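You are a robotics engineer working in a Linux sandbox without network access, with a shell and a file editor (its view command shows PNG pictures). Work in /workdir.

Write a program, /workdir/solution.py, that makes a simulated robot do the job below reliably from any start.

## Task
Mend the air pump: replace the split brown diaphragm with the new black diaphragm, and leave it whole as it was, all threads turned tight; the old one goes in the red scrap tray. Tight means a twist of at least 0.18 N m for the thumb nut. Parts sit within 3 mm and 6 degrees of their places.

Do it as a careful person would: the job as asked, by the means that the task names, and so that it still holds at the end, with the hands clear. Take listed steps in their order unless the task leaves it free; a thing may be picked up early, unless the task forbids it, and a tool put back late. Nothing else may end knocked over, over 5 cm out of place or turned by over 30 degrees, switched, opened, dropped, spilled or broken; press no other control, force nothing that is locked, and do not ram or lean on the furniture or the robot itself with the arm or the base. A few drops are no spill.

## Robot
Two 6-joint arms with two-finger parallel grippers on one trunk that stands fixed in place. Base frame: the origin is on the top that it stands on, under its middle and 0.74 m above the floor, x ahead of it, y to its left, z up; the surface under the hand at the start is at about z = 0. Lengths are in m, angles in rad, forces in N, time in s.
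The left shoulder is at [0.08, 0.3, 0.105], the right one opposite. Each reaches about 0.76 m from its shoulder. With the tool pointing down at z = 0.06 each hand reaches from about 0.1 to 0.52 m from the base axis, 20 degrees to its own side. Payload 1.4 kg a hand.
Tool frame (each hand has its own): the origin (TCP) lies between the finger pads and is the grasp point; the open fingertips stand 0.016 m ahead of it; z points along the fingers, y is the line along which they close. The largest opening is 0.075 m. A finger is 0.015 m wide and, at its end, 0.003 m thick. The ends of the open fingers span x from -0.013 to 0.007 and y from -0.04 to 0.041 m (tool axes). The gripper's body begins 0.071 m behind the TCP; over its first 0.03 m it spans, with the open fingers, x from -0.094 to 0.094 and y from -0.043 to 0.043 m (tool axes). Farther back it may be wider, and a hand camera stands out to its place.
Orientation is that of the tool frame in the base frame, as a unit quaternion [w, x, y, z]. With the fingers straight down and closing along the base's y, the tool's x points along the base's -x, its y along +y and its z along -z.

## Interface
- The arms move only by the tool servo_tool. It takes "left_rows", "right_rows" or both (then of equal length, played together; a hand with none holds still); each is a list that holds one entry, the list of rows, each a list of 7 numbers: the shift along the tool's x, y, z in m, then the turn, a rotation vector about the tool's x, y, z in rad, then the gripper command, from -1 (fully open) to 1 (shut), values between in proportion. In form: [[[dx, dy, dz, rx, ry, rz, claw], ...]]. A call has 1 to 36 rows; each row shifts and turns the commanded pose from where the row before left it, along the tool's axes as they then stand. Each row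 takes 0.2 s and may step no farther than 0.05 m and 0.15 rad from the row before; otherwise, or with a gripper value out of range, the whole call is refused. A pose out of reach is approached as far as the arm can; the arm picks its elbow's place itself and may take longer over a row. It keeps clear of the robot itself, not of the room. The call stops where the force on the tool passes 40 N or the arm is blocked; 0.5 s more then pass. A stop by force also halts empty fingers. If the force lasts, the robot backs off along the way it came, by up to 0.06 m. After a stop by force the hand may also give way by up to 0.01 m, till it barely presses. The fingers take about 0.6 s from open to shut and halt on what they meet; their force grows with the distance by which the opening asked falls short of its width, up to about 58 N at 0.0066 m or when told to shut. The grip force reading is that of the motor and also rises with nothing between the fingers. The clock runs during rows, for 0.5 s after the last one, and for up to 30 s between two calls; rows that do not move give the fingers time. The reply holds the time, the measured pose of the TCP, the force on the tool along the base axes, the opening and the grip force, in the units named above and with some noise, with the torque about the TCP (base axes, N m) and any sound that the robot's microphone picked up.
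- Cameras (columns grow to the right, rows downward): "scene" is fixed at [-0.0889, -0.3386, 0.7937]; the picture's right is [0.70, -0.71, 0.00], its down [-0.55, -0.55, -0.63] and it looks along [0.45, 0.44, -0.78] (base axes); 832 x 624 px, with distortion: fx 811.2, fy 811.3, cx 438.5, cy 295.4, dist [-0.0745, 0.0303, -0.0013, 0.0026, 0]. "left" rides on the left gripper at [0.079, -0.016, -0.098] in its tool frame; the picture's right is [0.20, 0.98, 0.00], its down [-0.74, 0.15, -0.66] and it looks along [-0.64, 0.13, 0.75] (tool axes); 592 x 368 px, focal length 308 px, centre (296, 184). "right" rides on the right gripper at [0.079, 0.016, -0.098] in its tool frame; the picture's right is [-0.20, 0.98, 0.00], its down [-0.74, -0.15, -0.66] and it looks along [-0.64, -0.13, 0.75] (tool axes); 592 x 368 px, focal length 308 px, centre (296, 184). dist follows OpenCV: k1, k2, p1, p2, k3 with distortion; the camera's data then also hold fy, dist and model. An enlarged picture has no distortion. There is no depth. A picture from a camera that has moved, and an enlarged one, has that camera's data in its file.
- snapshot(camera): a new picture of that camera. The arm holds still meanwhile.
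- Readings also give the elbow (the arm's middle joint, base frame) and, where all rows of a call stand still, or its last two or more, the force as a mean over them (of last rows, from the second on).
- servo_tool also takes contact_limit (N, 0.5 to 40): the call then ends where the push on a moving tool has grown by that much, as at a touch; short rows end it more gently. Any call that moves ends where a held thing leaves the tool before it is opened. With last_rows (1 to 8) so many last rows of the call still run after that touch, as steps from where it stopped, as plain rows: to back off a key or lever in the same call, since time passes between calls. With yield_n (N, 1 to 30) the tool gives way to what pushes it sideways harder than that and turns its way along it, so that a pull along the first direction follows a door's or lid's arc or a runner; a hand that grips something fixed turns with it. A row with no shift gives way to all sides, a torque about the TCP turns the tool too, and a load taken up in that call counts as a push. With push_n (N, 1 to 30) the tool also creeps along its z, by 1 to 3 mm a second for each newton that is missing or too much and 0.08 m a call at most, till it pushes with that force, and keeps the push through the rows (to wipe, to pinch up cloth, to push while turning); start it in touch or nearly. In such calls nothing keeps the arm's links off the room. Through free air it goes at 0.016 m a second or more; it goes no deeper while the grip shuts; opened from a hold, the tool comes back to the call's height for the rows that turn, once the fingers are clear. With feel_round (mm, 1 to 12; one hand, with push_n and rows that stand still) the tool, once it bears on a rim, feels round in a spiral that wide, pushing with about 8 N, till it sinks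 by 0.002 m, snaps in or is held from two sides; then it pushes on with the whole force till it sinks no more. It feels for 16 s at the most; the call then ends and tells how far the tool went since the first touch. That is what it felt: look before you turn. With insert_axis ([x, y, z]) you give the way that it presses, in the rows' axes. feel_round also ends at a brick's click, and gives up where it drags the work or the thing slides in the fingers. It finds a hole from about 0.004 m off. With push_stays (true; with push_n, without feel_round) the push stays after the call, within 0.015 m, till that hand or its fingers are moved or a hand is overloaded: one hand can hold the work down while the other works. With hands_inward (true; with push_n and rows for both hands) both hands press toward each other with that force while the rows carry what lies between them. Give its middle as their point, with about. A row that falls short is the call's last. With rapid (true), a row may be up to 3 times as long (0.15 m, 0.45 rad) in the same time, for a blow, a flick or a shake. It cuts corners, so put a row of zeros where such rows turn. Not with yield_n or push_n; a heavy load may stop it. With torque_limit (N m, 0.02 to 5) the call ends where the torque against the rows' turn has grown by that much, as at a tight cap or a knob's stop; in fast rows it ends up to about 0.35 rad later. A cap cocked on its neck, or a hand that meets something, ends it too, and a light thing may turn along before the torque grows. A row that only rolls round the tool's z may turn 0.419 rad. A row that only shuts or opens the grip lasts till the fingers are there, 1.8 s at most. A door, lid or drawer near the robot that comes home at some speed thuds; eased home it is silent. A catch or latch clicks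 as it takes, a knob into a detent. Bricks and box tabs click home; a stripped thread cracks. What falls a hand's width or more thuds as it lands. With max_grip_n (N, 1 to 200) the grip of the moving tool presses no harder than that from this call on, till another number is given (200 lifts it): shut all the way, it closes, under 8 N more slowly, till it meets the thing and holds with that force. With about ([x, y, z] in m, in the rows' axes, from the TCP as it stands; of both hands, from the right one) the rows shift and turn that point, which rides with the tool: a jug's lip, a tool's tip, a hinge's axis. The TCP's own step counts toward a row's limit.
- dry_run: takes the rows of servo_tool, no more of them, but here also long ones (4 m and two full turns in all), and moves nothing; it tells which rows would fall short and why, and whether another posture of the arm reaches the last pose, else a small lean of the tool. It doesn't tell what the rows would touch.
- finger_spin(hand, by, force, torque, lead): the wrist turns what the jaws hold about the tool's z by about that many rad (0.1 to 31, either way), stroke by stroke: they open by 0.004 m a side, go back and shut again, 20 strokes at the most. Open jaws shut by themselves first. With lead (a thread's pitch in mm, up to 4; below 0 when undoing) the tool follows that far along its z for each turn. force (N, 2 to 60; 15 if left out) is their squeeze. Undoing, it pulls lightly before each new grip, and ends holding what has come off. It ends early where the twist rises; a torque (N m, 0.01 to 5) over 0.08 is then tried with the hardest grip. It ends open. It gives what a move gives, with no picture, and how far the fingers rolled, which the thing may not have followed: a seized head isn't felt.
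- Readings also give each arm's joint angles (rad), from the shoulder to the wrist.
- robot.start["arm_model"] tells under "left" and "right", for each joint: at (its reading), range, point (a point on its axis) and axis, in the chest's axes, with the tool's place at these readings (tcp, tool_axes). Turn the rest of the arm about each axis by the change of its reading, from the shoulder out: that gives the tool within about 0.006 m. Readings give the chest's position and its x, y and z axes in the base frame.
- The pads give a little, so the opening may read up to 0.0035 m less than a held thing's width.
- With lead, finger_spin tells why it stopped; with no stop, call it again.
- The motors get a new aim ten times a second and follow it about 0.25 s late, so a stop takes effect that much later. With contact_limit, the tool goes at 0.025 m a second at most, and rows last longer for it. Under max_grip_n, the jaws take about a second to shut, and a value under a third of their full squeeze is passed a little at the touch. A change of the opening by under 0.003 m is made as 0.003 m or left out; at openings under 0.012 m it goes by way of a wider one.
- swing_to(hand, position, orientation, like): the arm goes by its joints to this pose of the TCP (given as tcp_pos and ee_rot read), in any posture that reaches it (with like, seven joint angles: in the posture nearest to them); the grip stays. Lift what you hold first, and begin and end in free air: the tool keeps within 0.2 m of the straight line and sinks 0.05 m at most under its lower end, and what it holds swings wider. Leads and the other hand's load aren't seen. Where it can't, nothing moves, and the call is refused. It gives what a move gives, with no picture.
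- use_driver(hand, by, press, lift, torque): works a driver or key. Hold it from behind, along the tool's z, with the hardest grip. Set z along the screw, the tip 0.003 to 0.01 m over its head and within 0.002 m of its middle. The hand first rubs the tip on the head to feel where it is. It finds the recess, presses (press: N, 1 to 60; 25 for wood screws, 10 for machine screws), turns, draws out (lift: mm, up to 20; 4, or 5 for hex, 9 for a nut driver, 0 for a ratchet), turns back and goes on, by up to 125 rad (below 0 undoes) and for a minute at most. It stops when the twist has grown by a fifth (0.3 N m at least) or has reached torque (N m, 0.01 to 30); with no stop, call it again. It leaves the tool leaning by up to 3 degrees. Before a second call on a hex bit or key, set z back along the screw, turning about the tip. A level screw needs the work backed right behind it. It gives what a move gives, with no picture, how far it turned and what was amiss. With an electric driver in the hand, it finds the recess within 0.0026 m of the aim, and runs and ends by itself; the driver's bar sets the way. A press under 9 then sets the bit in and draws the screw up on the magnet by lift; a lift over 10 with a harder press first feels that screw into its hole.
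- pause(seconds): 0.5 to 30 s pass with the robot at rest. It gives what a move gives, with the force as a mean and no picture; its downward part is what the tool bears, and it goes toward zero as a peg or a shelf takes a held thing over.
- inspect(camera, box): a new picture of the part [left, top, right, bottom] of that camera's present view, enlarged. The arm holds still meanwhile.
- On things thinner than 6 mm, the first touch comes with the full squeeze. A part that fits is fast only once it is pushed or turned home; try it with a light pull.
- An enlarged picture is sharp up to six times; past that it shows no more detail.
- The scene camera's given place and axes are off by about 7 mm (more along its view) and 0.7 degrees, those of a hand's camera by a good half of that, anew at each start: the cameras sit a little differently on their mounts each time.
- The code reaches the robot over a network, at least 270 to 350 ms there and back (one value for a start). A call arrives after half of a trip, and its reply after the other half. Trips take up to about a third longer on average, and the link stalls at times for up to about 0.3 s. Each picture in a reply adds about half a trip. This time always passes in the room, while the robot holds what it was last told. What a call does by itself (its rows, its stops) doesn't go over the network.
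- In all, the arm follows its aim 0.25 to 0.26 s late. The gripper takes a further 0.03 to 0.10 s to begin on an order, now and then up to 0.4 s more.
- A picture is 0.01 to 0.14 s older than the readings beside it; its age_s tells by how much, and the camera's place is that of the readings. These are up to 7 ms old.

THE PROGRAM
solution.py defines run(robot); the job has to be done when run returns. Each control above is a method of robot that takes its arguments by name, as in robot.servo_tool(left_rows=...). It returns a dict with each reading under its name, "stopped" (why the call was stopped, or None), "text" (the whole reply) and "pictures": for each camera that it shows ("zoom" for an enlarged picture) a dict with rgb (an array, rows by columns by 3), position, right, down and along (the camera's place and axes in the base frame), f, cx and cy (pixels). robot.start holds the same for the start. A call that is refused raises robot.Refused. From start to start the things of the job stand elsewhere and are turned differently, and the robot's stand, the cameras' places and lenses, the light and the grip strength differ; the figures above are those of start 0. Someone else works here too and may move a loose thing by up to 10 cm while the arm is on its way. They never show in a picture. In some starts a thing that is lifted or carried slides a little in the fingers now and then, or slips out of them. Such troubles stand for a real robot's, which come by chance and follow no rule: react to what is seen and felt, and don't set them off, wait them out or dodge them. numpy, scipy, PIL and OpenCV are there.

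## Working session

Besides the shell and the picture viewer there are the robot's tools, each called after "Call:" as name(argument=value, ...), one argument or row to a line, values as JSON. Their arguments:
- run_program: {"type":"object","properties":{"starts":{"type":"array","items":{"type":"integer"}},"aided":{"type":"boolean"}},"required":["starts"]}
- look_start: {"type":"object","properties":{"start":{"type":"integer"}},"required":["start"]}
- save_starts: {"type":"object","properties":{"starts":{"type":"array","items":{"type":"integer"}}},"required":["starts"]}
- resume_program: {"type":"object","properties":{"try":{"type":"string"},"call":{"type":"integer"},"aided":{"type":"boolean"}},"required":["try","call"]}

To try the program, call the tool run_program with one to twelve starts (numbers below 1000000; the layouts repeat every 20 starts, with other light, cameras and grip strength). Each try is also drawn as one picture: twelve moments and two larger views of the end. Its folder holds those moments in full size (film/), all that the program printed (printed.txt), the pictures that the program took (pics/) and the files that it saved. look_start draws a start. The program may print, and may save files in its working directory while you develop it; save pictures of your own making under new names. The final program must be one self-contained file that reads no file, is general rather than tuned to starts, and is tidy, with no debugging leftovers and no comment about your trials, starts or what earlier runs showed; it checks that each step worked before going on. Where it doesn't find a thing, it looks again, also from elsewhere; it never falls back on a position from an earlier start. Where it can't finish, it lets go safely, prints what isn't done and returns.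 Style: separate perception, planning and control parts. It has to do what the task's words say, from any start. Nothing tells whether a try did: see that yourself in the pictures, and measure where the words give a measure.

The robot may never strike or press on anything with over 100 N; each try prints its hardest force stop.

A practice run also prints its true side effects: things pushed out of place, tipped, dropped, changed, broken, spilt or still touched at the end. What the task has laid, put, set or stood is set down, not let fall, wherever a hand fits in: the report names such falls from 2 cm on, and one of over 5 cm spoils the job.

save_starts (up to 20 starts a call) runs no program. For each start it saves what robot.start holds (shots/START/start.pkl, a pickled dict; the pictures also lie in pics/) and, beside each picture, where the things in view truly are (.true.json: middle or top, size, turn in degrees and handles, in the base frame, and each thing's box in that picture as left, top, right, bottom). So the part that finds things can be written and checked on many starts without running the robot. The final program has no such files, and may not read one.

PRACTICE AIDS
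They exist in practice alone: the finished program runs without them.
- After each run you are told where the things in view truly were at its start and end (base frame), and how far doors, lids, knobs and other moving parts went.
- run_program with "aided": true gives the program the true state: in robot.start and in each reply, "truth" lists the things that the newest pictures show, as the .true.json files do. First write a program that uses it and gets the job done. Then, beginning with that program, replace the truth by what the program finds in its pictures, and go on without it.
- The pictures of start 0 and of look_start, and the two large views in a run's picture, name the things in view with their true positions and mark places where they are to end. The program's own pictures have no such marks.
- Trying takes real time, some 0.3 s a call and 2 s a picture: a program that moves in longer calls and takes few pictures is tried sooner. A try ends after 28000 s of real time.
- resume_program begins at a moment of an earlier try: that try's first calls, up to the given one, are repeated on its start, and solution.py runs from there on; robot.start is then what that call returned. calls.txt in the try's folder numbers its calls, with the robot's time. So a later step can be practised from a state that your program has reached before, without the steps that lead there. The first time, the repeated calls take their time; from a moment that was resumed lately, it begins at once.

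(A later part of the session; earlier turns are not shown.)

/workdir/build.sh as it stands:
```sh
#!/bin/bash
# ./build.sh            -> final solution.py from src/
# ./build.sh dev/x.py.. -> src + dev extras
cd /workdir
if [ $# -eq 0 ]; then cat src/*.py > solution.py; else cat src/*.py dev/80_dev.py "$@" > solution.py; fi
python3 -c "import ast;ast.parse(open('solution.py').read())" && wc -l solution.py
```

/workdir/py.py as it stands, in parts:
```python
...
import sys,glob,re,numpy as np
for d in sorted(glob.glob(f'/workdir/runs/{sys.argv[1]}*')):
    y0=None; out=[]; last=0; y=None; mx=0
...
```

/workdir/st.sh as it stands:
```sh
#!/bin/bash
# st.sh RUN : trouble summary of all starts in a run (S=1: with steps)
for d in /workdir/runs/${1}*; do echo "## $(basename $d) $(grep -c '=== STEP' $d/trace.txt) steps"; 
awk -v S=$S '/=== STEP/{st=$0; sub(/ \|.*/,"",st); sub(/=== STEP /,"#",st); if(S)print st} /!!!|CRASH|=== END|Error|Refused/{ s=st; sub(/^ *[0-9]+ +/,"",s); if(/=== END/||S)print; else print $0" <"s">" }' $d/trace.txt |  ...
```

```bash
cd /workdir && cat > endv.py <<'E'
# endv.py RUN out : per start, crops of the pump and of the tray from the last inspection pictures
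import sys,glob,re,os,json,cv2,numpy as np
rows=[]
for d in sorted(glob.glob(f'runs/{sys.argv[1]}*')):
    fs=sorted(glob.glob(d+'/pics/*.png'),key=lambda f:int(os.path.basename(f).split('_')[0]))[-10:]
    def crop(f,kind):
        im=cv2.imread(f); l=np.log(cv2.GaussianBlur(im,(0,0),1).astype(float)+5); b,g,r=l[...,0],l[...,1],l[...,2]
        m=((r-g>.7)&(abs(b-g)<.35)) if kind else ((g-b>.75)&(r-g<.45)&(r-g>.05))
        n,lab,st,c=cv2.connectedComponentsWithStats(m.astype(np.uint8))
        if n<2: return 0,im[:160,:160]
        k=1+st[1:,4].argmax(); x,y=c[k]
        return st[k,4],cv2.getRectSubPix(im,(160,160),(float(x),float(y)))
    pump=cv2.resize(cv2.imread(fs[-6]),(257,160),interpolation=cv2.INTER_AREA)
    t=max((crop(f,1) for f in fs[-4:]),key=lambda a:a[0])[1]
    cell=np.hstack([pump,t]); cv2.putText(cell,d.split('start')[1],(4,16),0,.55,(0,255,255),2); rows.append(cell)
while len(rows)%3: rows.append(rows[0]*0)
cv2.imwrite(sys.argv[2],np.vstack([np.hstack(rows[i:i+3]) for i in range(0,len(rows),3)]))
E
python3 endv.py 080 /tmp/e080.png
```

```text
(no output)
```

View /tmp/e080.png

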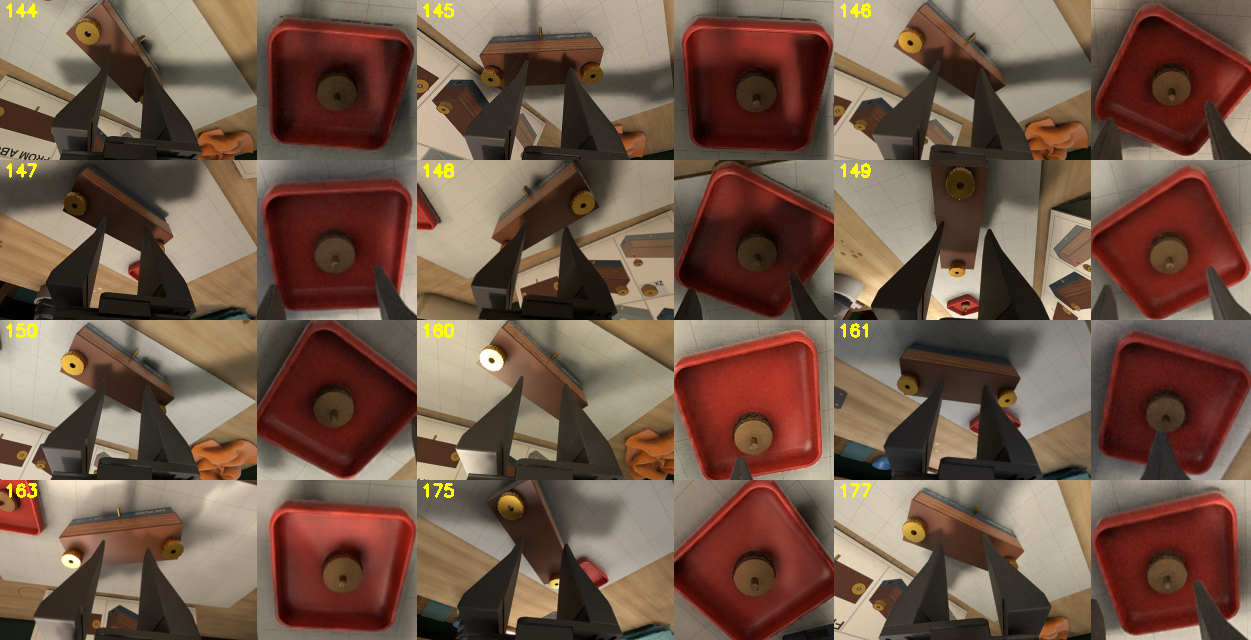

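```bash
cd /workdir && ./build.sh dev/full.py && tail -1 solution.py
```

```text
2919 solution.py
def run(robot): main(robot)
```

Call:
run_program(
  starts=[162,165,166,169,171,174,176,178,192,193,197,199],
  aided=false,
)

```text
start 162: the program ran to its end; ended at 1647 s after 941 calls; force stops 0; side effects: none; picture: runs/081_start162/film.png
truly, at the start (base frame, m): air pump chassis middle [0.35, 0.086, 0.043], turned -98.0 degrees; air pump cover middle [0.35, 0.086, 0.049], turned -98.0 degrees; new black diaphragm middle [0.257, 0.3, 0.022], turned -3.0 degrees; thumb nut middle [0.36, 0.151, 0.075], turned -98.0 degrees; thumb nut middle [0.341, 0.021, 0.075], turned -98.0 degrees; scrap top [0.258, -0.116, 0.013], turned -88.0 degrees; grey project board middle [0.31, 0.101, 0.005], turned -88.0 degrees; red scrap tray middle [0.258, -0.116, 0.02], turned -88.0 degrees; air pump leaflet middle [0.588, 0.095, 0.133], turned -90.0 degrees; orange towel middle [0.389, 0.569, 0.022], its own corners [[0.479, 0.58, 0.003], [0.396, 0.669, 0.003], [0.305, 0.68, 0.022], [0.308, 0.441, 0.005]], 30% lying open; cream laundry basket middle [0.54, -0.635, 0.045], turned 90.0 degrees; teal t-shirt middle [0.544, -0.658, 0.046], its own corners (two of the hem, then the upper outer ends) [[0.662, -0.655, 0.007], [0.533, -0.676, 0.005], [0.63, -0.528, 0.006], [0.622, -0.722, 0.005]], the middle of its top edge [0.428, -0.627, 0.007], 13% lying open
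truly, at the end (base frame, m): air pump chassis middle [0.347, 0.087, 0.043], turned -101.0 degrees; air pump cover middle [0.347, 0.087, 0.049], turned -101.0 degrees; thumb nut middle [0.36, 0.152, 0.075], turned 108.0 degrees; thumb nut middle [0.335, 0.022, 0.075], turned 46.0 degrees; split brown diaphragm middle [0.259, -0.115, 0.026], turned -133.0 degrees; scrap top [0.258, -0.116, 0.013], turned -88.0 degrees; orange towel middle [0.389, 0.569, 0.022], its own corners [[0.479, 0.58, 0.003], [0.396, 0.669, 0.003], [0.305, 0.68, 0.022], [0.308, 0.441, 0.005]], 30% lying open; folded teal t-shirt middle [0.129, -0.669, 0.029], turned -89.0 degrees; folded teal t-shirt middle [0.146, -0.664, 0.009], turned -91.0 degrees; red scrap tray middle [0.258, -0.116, 0.02], turned -88.0 degrees; cream laundry basket middle [0.54, -0.635, 0.045], turned 90.0 degrees; teal t-shirt middle [0.544, -0.658, 0.046], its own corners (two of the hem, then the upper outer ends) [[0.662, -0.655, 0.007], [0.533, -0.676, 0.005], [0.63, -0.528, 0.006], [0.622, -0.722, 0.005]], the middle of its top edge [0.428, -0.627, 0.007], 13% lying open; grey project board middle [0.31, 0.101, 0.005], turned -88.0 degrees

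start 165: the program ran to its end; ended at 1846 s after 1074 calls; force stops 0; side effects: none; picture: runs/081_start165/film.png
truly, at the start (base frame, m): air pump chassis middle [0.351, 0.107, 0.043], turned -33.0 degrees; air pump cover middle [0.351, 0.107, 0.049], turned -33.0 degrees; new black diaphragm middle [0.163, 0.25, 0.018], turned 80.0 degrees; thumb nut middle [0.295, 0.143, 0.075], turned -33.0 degrees; thumb nut middle [0.406, 0.071, 0.075], turned -33.0 degrees; grey project board middle [0.32, 0.1, 0.005], turned -90.0 degrees; red scrap tray middle [0.26, -0.115, 0.02], turned -90.0 degrees; air pump leaflet middle [0.584, 0.097, 0.133], turned -89.0 degrees; orange towel middle [0.389, 0.569, 0.022], its own corners [[0.479, 0.58, 0.003], [0.396, 0.669, 0.003], [0.305, 0.68, 0.022], [0.308, 0.441, 0.005]], 30% lying open; cream laundry basket middle [0.54, -0.635, 0.045], turned 90.0 degrees; teal t-shirt middle [0.544, -0.658, 0.046], its own corners (two of the hem, then the upper outer ends) [[0.662, -0.655, 0.007], [0.533, -0.676, 0.005], [0.63, -0.528, 0.006], [0.622, -0.722, 0.005]], the middle of its top edge [0.428, -0.627, 0.007], 13% lying open
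truly, at the end (base frame, m): air pump chassis middle [0.35, 0.108, 0.043], turned -31.0 degrees; air pump cover middle [0.35, 0.107, 0.049], turned -30.0 degrees; thumb nut middle [0.293, 0.141, 0.075], turned -170.0 degrees; thumb nut middle [0.406, 0.074, 0.075], turned -102.0 degrees; split brown diaphragm middle [0.259, -0.114, 0.026], turned -16.0 degrees; scrap top [0.26, -0.115, 0.013], turned -90.0 degrees; orange towel middle [0.389, 0.569, 0.022], its own corners [[0.479, 0.58, 0.003], [0.396, 0.669, 0.003], [0.305, 0.68, 0.022], [0.308, 0.441, 0.005]], 30% lying open; folded teal t-shirt middle [0.129, -0.669, 0.029], turned -89.0 degrees; folded teal t-shirt middle [0.146, -0.664, 0.009], turned -91.0 degrees; red scrap tray middle [0.26, -0.115, 0.02], turned -90.0 degrees; cream laundry basket middle [0.54, -0.635, 0.045], turned 90.0 degrees; teal t-shirt middle [0.544, -0.658, 0.046], its own corners (two of the hem, then the upper outer ends) [[0.662, -0.655, 0.007], [0.533, -0.676, 0.005], [0.63, -0.528, 0.006], [0.622, -0.722, 0.005]], the middle of its top edge [0.428, -0.627, 0.007], 13% lying open; grey project board middle [0.32, 0.1, 0.005], turned -90.0 degrees

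start 166: the program ran to its end; ended at 1856 s after 1037 calls; force stops 0; side effects: none; picture: runs/081_start166/film.png
truly, at the start (base frame, m): air pump chassis middle [0.356, 0.062, 0.043], turned -89.0 degrees; air pump cover middle [0.356, 0.062, 0.049], turned -89.0 degrees; new black diaphragm middle [0.209, 0.207, 0.018], turned 157.0 degrees; thumb nut middle [0.355, 0.128, 0.075], turned -89.0 degrees; thumb nut middle [0.357, -0.004, 0.075], turned -89.0 degrees; scrap top [0.308, -0.109, 0.013], turned 62.0 degrees; red scrap tray middle [0.308, -0.109, 0.02], turned 62.0 degrees; orange towel middle [0.439, 0.519, 0.022], its own corners [[0.529, 0.53, 0.003], [0.446, 0.619, 0.003], [0.355, 0.63, 0.022], [0.358, 0.391, 0.005]], 30% lying open; grey project board middle [0.361, 0.041, 0.005], turned -91.0 degrees; air pump leaflet middle [0.645, 0.021, 0.133], turned -89.0 degrees; cream laundry basket middle [0.59, -0.685, 0.045], turned 90.0 degrees
truly, at the end (base frame, m): air pump chassis middle [0.352, 0.061, 0.043], turned -96.0 degrees; air pump cover middle [0.353, 0.061, 0.049], turned -96.0 degrees; thumb nut middle [0.359, 0.127, 0.075], turned -114.0 degrees; thumb nut middle [0.345, -0.004, 0.075], turned 20.0 degrees; orange towel middle [0.439, 0.519, 0.022], its own corners [[0.529, 0.53, 0.003], [0.446, 0.619, 0.003], [0.355, 0.63, 0.022], [0.358, 0.391, 0.005]], 30% lying open; folded teal t-shirt middle [0.179, -0.719, 0.029], turned -89.0 degrees; folded teal t-shirt middle [0.196, -0.714, 0.009], turned -91.0 degrees; red scrap tray middle [0.308, -0.109, 0.02], turned 62.0 degrees

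start 169: the program ran to its end; ended at 1625 s after 880 calls; force stops 0; side effects: none; picture: runs/081_start169/film.png
truly, at the start (base frame, m): air pump chassis middle [0.386, 0.132, 0.043], turned -109.0 degrees; air pump cover middle [0.386, 0.132, 0.049], turned -109.0 degrees; new black diaphragm middle [0.278, 0.131, 0.022], turned -99.0 degrees; thumb nut middle [0.407, 0.194, 0.075], turned -109.0 degrees; thumb nut middle [0.365, 0.07, 0.075], turned -109.0 degrees; scrap top [0.305, -0.188, 0.013], turned 21.0 degrees; orange towel middle [0.439, 0.419, 0.022], its own corners [[0.529, 0.43, 0.003], [0.446, 0.519, 0.003], [0.355, 0.53, 0.022], [0.358, 0.291, 0.005]], 30% lying open; red scrap tray middle [0.305, -0.188, 0.02], turned 21.0 degrees; grey project board middle [0.365, -0.032, 0.005], turned -89.0 degrees; air pump leaflet middle [0.634, -0.114, 0.133], turned -88.0 degrees
truly, at the end (base frame, m): air pump chassis middle [0.386, 0.132, 0.043], turned -109.0 degrees; air pump cover middle [0.386, 0.132, 0.049], turned -109.0 degrees; thumb nut middle [0.408, 0.194, 0.075], turned -155.0 degrees; thumb nut middle [0.365, 0.07, 0.075], turned 65.0 degrees; split brown diaphragm middle [0.305, -0.186, 0.026], turned -83.0 degrees; scrap top [0.305, -0.188, 0.013], turned 21.0 degrees; orange towel middle [0.439, 0.419, 0.022], its own corners [[0.529, 0.43, 0.003], [0.446, 0.519, 0.003], [0.355, 0.53, 0.022], [0.358, 0.291, 0.005]], 30% lying open; red scrap tray middle [0.305, -0.188, 0.02], turned 21.0 degrees; folded teal t-shirt middle [0.179, -0.819, 0.029], turned -89.0 degrees; folded teal t-shirt middle [0.196, -0.814, 0.009], turned -91.0 degrees

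start 171: the program ran to its end; ended at 1561 s after 875 calls; force stops 0; side effects: none; picture: runs/081_start171/film.png
truly, at the start (base frame, m): air pump chassis middle [0.327, -0.166, 0.043], turned -62.0 degrees; air pump cover middle [0.327, -0.166, 0.049], turned -62.0 degrees; new black diaphragm middle [0.19, 0.05, 0.01], turned 97.0 degrees; thumb nut middle [0.296, -0.108, 0.075], turned -62.0 degrees; thumb nut middle [0.358, -0.224, 0.075], turned -62.0 degrees; scrap top [0.315, -0.331, 0.013], turned -89.0 degrees; orange towel middle [0.439, 0.369, 0.022], its own corners [[0.529, 0.38, 0.003], [0.446, 0.469, 0.003], [0.355, 0.48, 0.022], [0.358, 0.241, 0.005]], 30% lying open; red scrap tray middle [0.315, -0.331, 0.02], turned -89.0 degrees; grey project board middle [0.37, -0.115, 0.005], turned -89.0 degrees; air pump leaflet middle [0.642, -0.058, 0.133], turned -91.0 degrees
truly, at the end (base frame, m): air pump chassis middle [0.326, -0.166, 0.043], turned -61.0 degrees; magnet arm middle [0.326, -0.164, 0.052], turned -60.0 degrees; air pump cover middle [0.326, -0.166, 0.049], turned -61.0 degrees; thumb nut middle [0.294, -0.109, 0.075], turned -37.0 degrees; thumb nut middle [0.358, -0.224, 0.075], turned 144.0 degrees; split brown diaphragm middle [0.316, -0.33, 0.026], turned -29.0 degrees; scrap top [0.315, -0.331, 0.013], turned -89.0 degrees; red scrap tray middle [0.315, -0.331, 0.02], turned -89.0 degrees; orange towel middle [0.439, 0.369, 0.022], its own corners [[0.529, 0.38, 0.003], [0.446, 0.469, 0.003], [0.355, 0.48, 0.022], [0.358, 0.241, 0.005]], 30% lying open; grey project board middle [0.37, -0.115, 0.005], turned -89.0 degrees; folded teal t-shirt middle [0.179, -0.869, 0.029], turned -89.0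 degrees; folded teal t-shirt middle [0.196, -0.864, 0.009], turned -91.0 degrees

start 174: the program ran to its end; ended at 1604 s after 889 calls; force stops 0; side effects: none; picture: runs/081_start174/film.png
truly, at the start (base frame, m): air pump chassis middle [0.281, 0.095, 0.043], turned -94.0 degrees; air pump cover middle [0.281, 0.095, 0.049], turned -94.0 degrees; new black diaphragm middle [0.197, 0.262, 0.022], turned 57.0 degrees; thumb nut middle [0.286, 0.161, 0.075], turned -94.0 degrees; thumb nut middle [0.277, 0.03, 0.075], turned -94.0 degrees; scrap top [0.25, -0.115, 0.013], turned -89.0 degrees; air pump leaflet middle [0.582, 0.153, 0.133], turned -87.0 degrees; grey project board middle [0.308, 0.1, 0.005], turned -89.0 degrees; red scrap tray middle [0.25, -0.115, 0.02], turned -89.0 degrees; orange towel middle [0.389, 0.569, 0.022], its own corners [[0.479, 0.58, 0.003], [0.396, 0.669, 0.003], [0.305, 0.68, 0.022], [0.308, 0.441, 0.005]], 30% lying open; cream laundry basket middle [0.54, -0.635, 0.045], turned 90.0 degrees; teal t-shirt middle [0.544, -0.658, 0.046], its own corners (two of the hem, then the upper outer ends) [[0.662, -0.655, 0.007], [0.533, -0.676, 0.005], [0.63, -0.528, 0.006], [0.622, -0.722, 0.005]], the middle of its top edge [0.428, -0.627, 0.007], 13% lying open
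truly, at the end (base frame, m): air pump chassis middle [0.28, 0.097, 0.043], turned -96.0 degrees; air pump cover middle [0.28, 0.097, 0.049], turned -96.0 degrees; thumb nut middle [0.287, 0.162, 0.075], turned -56.0 degrees; thumb nut middle [0.274, 0.031, 0.075], turned 7.0 degrees; split brown diaphragm middle [0.253, -0.114, 0.026], turned -120.0 degrees; scrap top [0.25, -0.115, 0.013], turned -89.0 degrees; orange towel middle [0.389, 0.569, 0.022], its own corners [[0.479, 0.58, 0.003], [0.396, 0.669, 0.003], [0.305, 0.68, 0.022], [0.308, 0.441, 0.005]], 30% lying open; folded teal t-shirt middle [0.129, -0.669, 0.029], turned -89.0 degrees; folded teal t-shirt middle [0.146, -0.664, 0.009], turned -91.0 degrees; red scrap tray middle [0.25, -0.115, 0.02], turned -89.0 degrees; cream laundry basket middle [0.54, -0.635, 0.045], turned 90.0 degrees; grey project board middle [0.308, 0.1, 0.005], turned -89.0 degrees; teal t-shirt middle [0.544, -0.658, 0.046], its own corners (two of the hem, then the upper outer ends) [[0.662, -0.655, 0.007], [0.533, -0.676, 0.005], [0.63, -0.528, 0.006], [0.622, -0.722, 0.005]], the middle of its top edge [0.428, -0.627, 0.007], 13% lying open

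start 176: the program ran to its end; ended at 1562 s after 866 calls; force stops 0; side effects: none; picture: runs/081_start176/film.png
truly, at the start (base frame, m): air pump chassis middle [0.303, 0.057, 0.043], turned -136.0 degrees; air pump cover middle [0.303, 0.057, 0.049], turned -136.0 degrees; new black diaphragm middle [0.237, 0.281, 0.022], turned 68.0 degrees; thumb nut middle [0.351, 0.103, 0.075], turned -136.0 degrees; thumb nut middle [0.256, 0.011, 0.075], turned -136.0 degrees; red scrap tray middle [0.243, -0.14, 0.02], turned -91.0 degrees; grey project board middle [0.305, 0.074, 0.005], turned -91.0 degrees; orange towel middle [0.389, 0.569, 0.022], its own corners [[0.479, 0.58, 0.003], [0.396, 0.669, 0.003], [0.305, 0.68, 0.022], [0.308, 0.441, 0.005]], 30% lying open; air pump leaflet middle [0.58, 0.048, 0.133], turned -88.0 degrees; cream laundry basket middle [0.54, -0.635, 0.045], turned 90.0 degrees; teal t-shirt middle [0.544, -0.658, 0.046], its own corners (two of the hem, then the upper outer ends) [[0.662, -0.655, 0.007], [0.533, -0.676, 0.005], [0.63, -0.528, 0.006], [0.622, -0.722, 0.005]], the middle of its top edge [0.428, -0.627, 0.007], 13% lying open
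truly, at the end (base frame, m): air pump chassis middle [0.303, 0.057, 0.043], turned -136.0 degrees; air pump cover middle [0.303, 0.056, 0.049], turned -137.0 degrees; thumb nut middle [0.351, 0.103, 0.075], turned 77.0 degrees; thumb nut middle [0.255, 0.012, 0.075], turned 85.0 degrees; split brown diaphragm middle [0.244, -0.14, 0.026], turned -136.0 degrees; scrap top [0.244, -0.141, 0.013], turned -91.0 degrees; orange towel middle [0.389, 0.569, 0.022], its own corners [[0.479, 0.58, 0.003], [0.396, 0.669, 0.003], [0.305, 0.68, 0.022], [0.308, 0.441, 0.005]], 30% lying open; red scrap tray middle [0.244, -0.141, 0.02], turned -91.0 degrees; folded teal t-shirt middle [0.129, -0.669, 0.029], turned -89.0 degrees; folded teal t-shirt middle [0.146, -0.664, 0.009], turned -91.0 degrees; cream laundry basket middle [0.54, -0.635, 0.045], turned 90.0 degrees; teal t-shirt middle [0.544, -0.658, 0.046], its own corners (two of the hem, then the upper outer ends) [[0.662, -0.655, 0.007], [0.533, -0.676, 0.005], [0.63, -0.528, 0.006], [0.622, -0.722, 0.005]], the middle of its top edge [0.428, -0.627, 0.007], 13% lying open; grey project board middle [0.305, 0.074, 0.005], turned -91.0 degrees

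start 178: the program ran to its end; ended at 2010 s after 1150 calls; force stops 0; side effects: none; picture: runs/081_start178/film.png
truly, at the start (base frame, m): air pump chassis middle [0.367, 0.12, 0.043], turned -91.0 degrees; air pump cover middle [0.367, 0.12, 0.049], turned -91.0 degrees; new black diaphragm middle [0.292, 0.271, 0.022], turned -94.0 degrees; thumb nut middle [0.369, 0.186, 0.075], turned -91.0 degrees; thumb nut middle [0.365, 0.054, 0.075], turned -91.0 degrees; scrap top [0.257, -0.089, 0.013], turned 66.0 degrees; orange towel middle [0.439, 0.519, 0.022], its own corners [[0.529, 0.53, 0.003], [0.446, 0.619, 0.003], [0.355, 0.63, 0.022], [0.358, 0.391, 0.005]], 30% lying open; grey project board middle [0.37, 0.051, 0.005], turned -90.0 degrees; red scrap tray middle [0.257, -0.089, 0.02], turned 66.0 degrees; air pump leaflet middle [0.639, -0.001, 0.133], turned -89.0 degrees; cream laundry basket middle [0.59, -0.685, 0.045], turned 90.0 degrees
truly, at the end (base frame, m): air pump chassis middle [0.365, 0.121, 0.043], turned -94.0 degrees; air pump cover middle [0.365, 0.121, 0.049], turned -94.0 degrees; thumb nut middle [0.369, 0.187, 0.075], turned -21.0 degrees; thumb nut middle [0.361, 0.055, 0.075], turned 78.0 degrees; split brown diaphragm middle [0.258, -0.088, 0.026], turned 33.0 degrees; scrap top [0.257, -0.089, 0.013], turned 66.0 degrees; orange towel middle [0.439, 0.519, 0.022], its own corners [[0.529, 0.53, 0.003], [0.446, 0.619, 0.003], [0.355, 0.63, 0.022], [0.358, 0.391, 0.005]], 30% lying open; folded teal t-shirt middle [0.179, -0.719, 0.029], turned -89.0 degrees; folded teal t-shirt middle [0.196, -0.714, 0.009], turned -91.0 degrees; red scrap tray middle [0.257, -0.089, 0.02], turned 66.0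 degrees

start 192: the program ran to its end; ended at 1527 s after 871 calls; force stops 0; side effects: none; picture: runs/081_start192/film.png
truly, at the start (base frame, m): air pump chassis middle [0.357, -0.276, 0.043], turned -61.0 degrees; air pump cover middle [0.357, -0.276, 0.049], turned -61.0 degrees; new black diaphragm middle [0.255, -0.049, 0.022], turned -4.0 degrees; thumb nut middle [0.325, -0.219, 0.075], turned -61.0 degrees; thumb nut middle [0.389, -0.334, 0.075], turned -61.0 degrees; scrap top [0.291, -0.438, 0.013], turned -91.0 degrees; orange towel middle [0.439, 0.269, 0.022], its own corners [[0.529, 0.28, 0.003], [0.446, 0.369, 0.003], [0.355, 0.38, 0.022], [0.358, 0.141, 0.005]], 30% lying open; grey project board middle [0.354, -0.224, 0.005], turned -91.0 degrees; red scrap tray middle [0.291, -0.438, 0.02], turned -91.0 degrees; air pump leaflet middle [0.632, -0.148, 0.133], turned -86.0 degrees
truly, at the end (base frame, m): air pump chassis middle [0.354, -0.277, 0.043], turned -63.0 degrees; air pump cover middle [0.353, -0.277, 0.049], turned -63.0 degrees; thumb nut middle [0.324, -0.219, 0.075], turned -64.0 degrees; thumb nut middle [0.384, -0.336, 0.075], turned -30.0 degrees; split brown diaphragm middle [0.291, -0.439, 0.026], turned 120.0 degrees; scrap top [0.291, -0.438, 0.013], turned -91.0 degrees; red scrap tray middle [0.291, -0.438, 0.02], turned -91.0 degrees; orange towel middle [0.439, 0.269, 0.022], its own corners [[0.529, 0.28, 0.003], [0.446, 0.369, 0.003], [0.355, 0.38, 0.022], [0.358, 0.141, 0.005]], 30% lying open; grey project board middle [0.354, -0.224, 0.005], turned -91.0 degrees

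start 193: the program ran to its end; ended at 1952 s after 1012 calls; force stops 0; side effects: none; picture: runs/081_start193/film.png
truly, at the start (base frame, m): air pump chassis middle [0.232, 0.058, 0.043], turned -112.0 degrees; air pump cover middle [0.232, 0.058, 0.049], turned -112.0 degrees; new black diaphragm middle [0.144, 0.306, 0.01], turned -122.0 degrees; thumb nut middle [0.256, 0.119, 0.075], turned -112.0 degrees; thumb nut middle [0.207, -0.003, 0.075], turned -112.0 degrees; scrap top [0.239, -0.111, 0.013], turned -93.0 degrees; grey project board middle [0.31, 0.101, 0.005], turned -93.0 degrees; air pump leaflet middle [0.585, 0.1, 0.133], turned -90.0 degrees; red scrap tray middle [0.239, -0.111, 0.02], turned -93.0 degrees; orange towel middle [0.389, 0.569, 0.022], its own corners [[0.479, 0.58, 0.003], [0.396, 0.669, 0.003], [0.305, 0.68, 0.022], [0.308, 0.441, 0.005]], 30% lying open; cream laundry basket middle [0.54, -0.635, 0.045], turned 90.0 degrees; teal t-shirt middle [0.544, -0.658, 0.046], its own corners (two of the hem, then the upper outer ends) [[0.662, -0.655, 0.007], [0.533, -0.676, 0.005], [0.63, -0.528, 0.006], [0.622, -0.722, 0.005]], the middle of its top edge [0.428, -0.627, 0.007], 13% lying open
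truly, at the end (base frame, m): air pump chassis middle [0.233, 0.057, 0.043], turned -113.0 degrees; air pump cover middle [0.234, 0.057, 0.049], turned -113.0 degrees; thumb nut middle [0.259, 0.118, 0.075], turned -98.0 degrees; thumb nut middle [0.208, -0.004, 0.075], turned 123.0 degrees; split brown diaphragm middle [0.239, -0.111, 0.026], turned 12.0 degrees; scrap top [0.239, -0.111, 0.013], turned -93.0 degrees; orange towel middle [0.389, 0.569, 0.022], its own corners [[0.479, 0.58, 0.003], [0.396, 0.669, 0.003], [0.305, 0.68, 0.022], [0.308, 0.441, 0.005]], 30% lying open; folded teal t-shirt middle [0.129, -0.669, 0.029], turned -89.0 degrees; folded teal t-shirt middle [0.146, -0.664, 0.009], turned -91.0 degrees; red scrap tray middle [0.239, -0.111, 0.02], turned -93.0 degrees; cream laundry basket middle [0.54, -0.635, 0.045], turned 90.0 degrees; grey project board middle [0.31, 0.101, 0.005], turned -93.0 degrees; teal t-shirt middle [0.544, -0.658, 0.046], its own corners (two of the hem, then the upper outer ends) [[0.662, -0.655, 0.007], [0.533, -0.676, 0.005], [0.63, -0.528, 0.006], [0.622, -0.722, 0.005]], the middle of its top edge [0.428, -0.627, 0.007], 13% lying open

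start 197: the program ran to its end; ended at 1679 s after 964 calls; force stops 0; side effects: none; picture: runs/081_start197/film.png
truly, at the start (base frame, m): air pump chassis middle [0.312, -0.188, 0.043], turned -67.0 degrees; air pump cover middle [0.312, -0.188, 0.049], turned -67.0 degrees; new black diaphragm middle [0.197, 0.061, 0.022], turned -8.0 degrees; thumb nut middle [0.285, -0.127, 0.075], turned -67.0 degrees; thumb nut middle [0.338, -0.249, 0.075], turned -67.0 degrees; scrap top [0.266, -0.376, 0.013], turned -88.0 degrees; orange towel middle [0.389, 0.319, 0.022], its own corners [[0.479, 0.33, 0.003], [0.396, 0.419, 0.003], [0.305, 0.43, 0.022], [0.308, 0.191, 0.005]], 30% lying open; red scrap tray middle [0.266, -0.376, 0.02], turned -88.0 degrees; grey project board middle [0.32, -0.159, 0.005], turned -88.0 degrees; air pump leaflet middle [0.585, -0.17, 0.133], turned -90.0 degrees
truly, at the end (base frame, m): air pump chassis middle [0.309, -0.19, 0.043], turned -67.0 degrees; magnet arm middle [0.307, -0.188, 0.052], turned -68.0 degrees; air pump cover middle [0.309, -0.191, 0.049], turned -67.0 degrees; thumb nut middle [0.283, -0.129, 0.075], turned 125.0 degrees; thumb nut middle [0.335, -0.25, 0.075], turned -58.0 degrees; split brown diaphragm middle [0.264, -0.375, 0.026], turned 61.0 degrees; red scrap tray middle [0.266, -0.376, 0.02], turned -88.0 degrees; orange towel middle [0.389, 0.319, 0.022], its own corners [[0.479, 0.33, 0.003], [0.396, 0.419, 0.003], [0.305, 0.43, 0.022], [0.308, 0.191, 0.005]], 30% lying open; grey project board middle [0.32, -0.16, 0.005], turned -88.0 degrees

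start 199: the program ran to its end; ended at 1774 s after 1034 calls; force stops 0; side effects: none; picture: runs/081_start199/film.png
truly, at the start (base frame, m): air pump chassis middle [0.314, -0.209, 0.043], turned -32.0 degrees; air pump cover middle [0.314, -0.209, 0.049], turned -32.0 degrees; new black diaphragm middle [0.25, 0.045, 0.022], turned 38.0 degrees; thumb nut middle [0.259, -0.174, 0.075], turned -32.0 degrees; thumb nut middle [0.37, -0.245, 0.075], turned -32.0 degrees; orange towel middle [0.389, 0.269, 0.022], its own corners [[0.479, 0.28, 0.003], [0.396, 0.369, 0.003], [0.305, 0.38, 0.022], [0.308, 0.141, 0.005]], 30% lying open; grey project board middle [0.313, -0.199, 0.005], turned -88.0 degrees; air pump leaflet middle [0.583, -0.185, 0.133], turned -91.0 degrees; red scrap tray middle [0.261, -0.416, 0.02], turned -88.0 degrees
truly, at the end (base frame, m): air pump chassis middle [0.31, -0.208, 0.043], turned -37.0 degrees; magnet arm middle [0.308, -0.206, 0.052], turned -37.0 degrees; air pump cover middle [0.309, -0.208, 0.049], turned -37.0 degrees; thumb nut middle [0.257, -0.168, 0.075], turned 60.0 degrees; thumb nut middle [0.363, -0.248, 0.075], turned -13.0 degrees; split brown diaphragm middle [0.26, -0.412, 0.026], turned 169.0 degrees; scrap top [0.261, -0.416, 0.013], turned -88.0 degrees; red scrap tray middle [0.261, -0.416, 0.02], turned -88.0 degrees; orange towel middle [0.389, 0.269, 0.022], its own corners [[0.479, 0.28, 0.003], [0.396, 0.369, 0.003], [0.305, 0.38, 0.022], [0.308, 0.141, 0.005]], 30% lying open; grey project board middle [0.312, -0.2, 0.005], turned -88.0 degrees
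```

```bash
cd /workdir; ./st.sh 081; for d in runs/081*; do echo $(basename $d) pop $(grep -c 'heard:.*pop' $d/trace.txt) snap $(grep -c 'heard:.*snap' $d/trace.txt) other: $(grep -o 'heard:.*' $d/trace.txt | grep -v 'pop\|snap' | sort | uniq -c | tr '\n' ';' | cut -c1-150); done
```

```text
## 081_start162 19 steps
 941 === END DONE real 2171s cpu 131s sim 1647s
## 081_start165 22 steps
 567 cover has slipped out of left hand. <#14 fit cover>
1074 === END DONE real 2518s cpu 165s sim 1846s
## 081_start166 19 steps
1037 === END DONE real 2591s cpu 162s sim 1855s
## 081_start169 20 steps
 380 new diaphragm has moved. <#9 put old diaphragm in scrap tray>
 880 === END DONE real 2202s cpu 159s sim 1624s
## 081_start171 20 steps
 875 === END DONE real 2133s cpu 143s sim 1560s
## 081_start174 21 steps
 309 new diaphragm has moved. <#7 take off cover>
 500 cover is not to be seen where it was. <#13 fit cover>
 889 === END DONE real 2146s cpu 146s sim 1604s
## 081_start176 18 steps
 13 there is no clear way for left hand. <#0 find board with left hand>
 866 === END DONE real 2205s cpu 153s sim 1562s
## 081_start178 25 steps
 335 new diaphragm has moved. <#8 take off lever>
 710 thumb nut 2 does not go onto its pins. <#15 screw on and tighten thumb nut 2>
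1150 === END DONE real 2816s cpu 158s sim 2010s
## 081_start192 19 steps
 365 old diaphragm does not come off. <#9 put old diaphragm in scrap tray>
 871 === END DONE real 2153s cpu 126s sim 1526s
## 081_start193 27 steps
 103 new diaphragm seems to lie where no hand can move it. <#5 stand new diaphragm in a free place>
 283 thumb nut 1 has slipped out of left hand. <#9 take off thumb nut 1>
 330 thumb nut 1 has slipped out of left hand. <#12 stand thumb nut 1 in a free place>
1012 === END DONE real 2557s cpu 264s sim 1952s
## 081_start197 21 steps
 699 thumb nut 2 does not go onto its pins. <#14 screw on and tighten thumb nut 2>
 964 === END DONE real 2387s cpu 141s sim 1679s
## 081_start199 20 steps
1034 === END DONE real 2599s cpu 139s sim 1774s
081_start162 pop 1 snap 1 other:
081_start165 pop 1 snap 1 other:
081_start166 pop 1 snap 1 other:
081_start169 pop 1 snap 1 other:
081_start171 pop 1 snap 1 other:
081_start174 pop 1 snap 1 other:
081_start176 pop 1 snap 1 other:
081_start178 pop 2 snap 2 other:
081_start192 pop 1 snap 1 other:
081_start193 pop 1 snap 1 other:
081_start197 pop 1 snap 1 other:
081_start199 pop 1 snap 1 other:
```

```bash
cd /workdir && ./build.sh && md5sum solution.py ck/final_080.py; S=1 N=40 W=110 ./st.sh 081_start178; grep -n 'heard:' runs/081_start178/trace.txt | cut -c1-200; python3 endv.py 081 /tmp/e081.png
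```

```text
2793 solution.py
8c5015fac2071208ad8e93e014cdd3e6  solution.py
8c5015fac2071208ad8e93e014cdd3e6  ck/final_080.py
## 081_start178 25 steps
 0 #0 find board with left hand
 15 #1 find board with right hand
 29 #2 find pump
 37 #3 find scrap tray
 45 #4 find new diaphragm
 53 #5 take off thumb nut 1
 176 #6 take off thumb nut 2
 293 #7 take off cover
 317 #8 take off lever
 335 new diaphragm has moved.
 335 #9 find new diaphragm
 345 #10 put old diaphragm in scrap tray
 405 #11 fit new diaphragm
 440 #12 fit lever
 482 #13 fit cover
 523 #14 screw on and tighten thumb nut 1
 666 #15 screw on and tighten thumb nut 2
 710 thumb nut 2 does not go onto its pins.
 710 #16 screw on and tighten thumb nut 2
 835 #17 make sure that thumb nut 1 is tight
 857 #18 make sure that thumb nut 2 is tight
 903 #19 make sure that thumb nut 1 is tight
1001 #20 make sure that thumb nut 1 is tight
1021 #21 make sure that thumb nut 2 is tight
1086 #22 make sure that thumb nut 1 is tight
1106 #23 make sure that thumb nut 2 is tight
1127 #24 check work
1150 === END DONE real 2816s cpu 158s sim 2010s
546: 375   > l 1r max_grip_n=45 [366.7 132.3  47.6] F [1.7 0.2 1.5] Mz 0.01 gap 26.2  ['heard: pop']
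548: 377   > l 5r [366.6 132.   48.5] F [-0.8  0.1 -5.2] Mz 0.1 gap 26.2  ['heard: snap']
557: 386   > r 5r [336.3 107.2  35.8] F [ 1.7  0.9 24. ] Mz -0.08 gap 0.0  ['heard: pop']
629: 435   > l 3r [367.6 133.5  45.5] F [-0.9 -1.2 12.7] Mz 0.02 gap 26.7  ['heard: snap']
```

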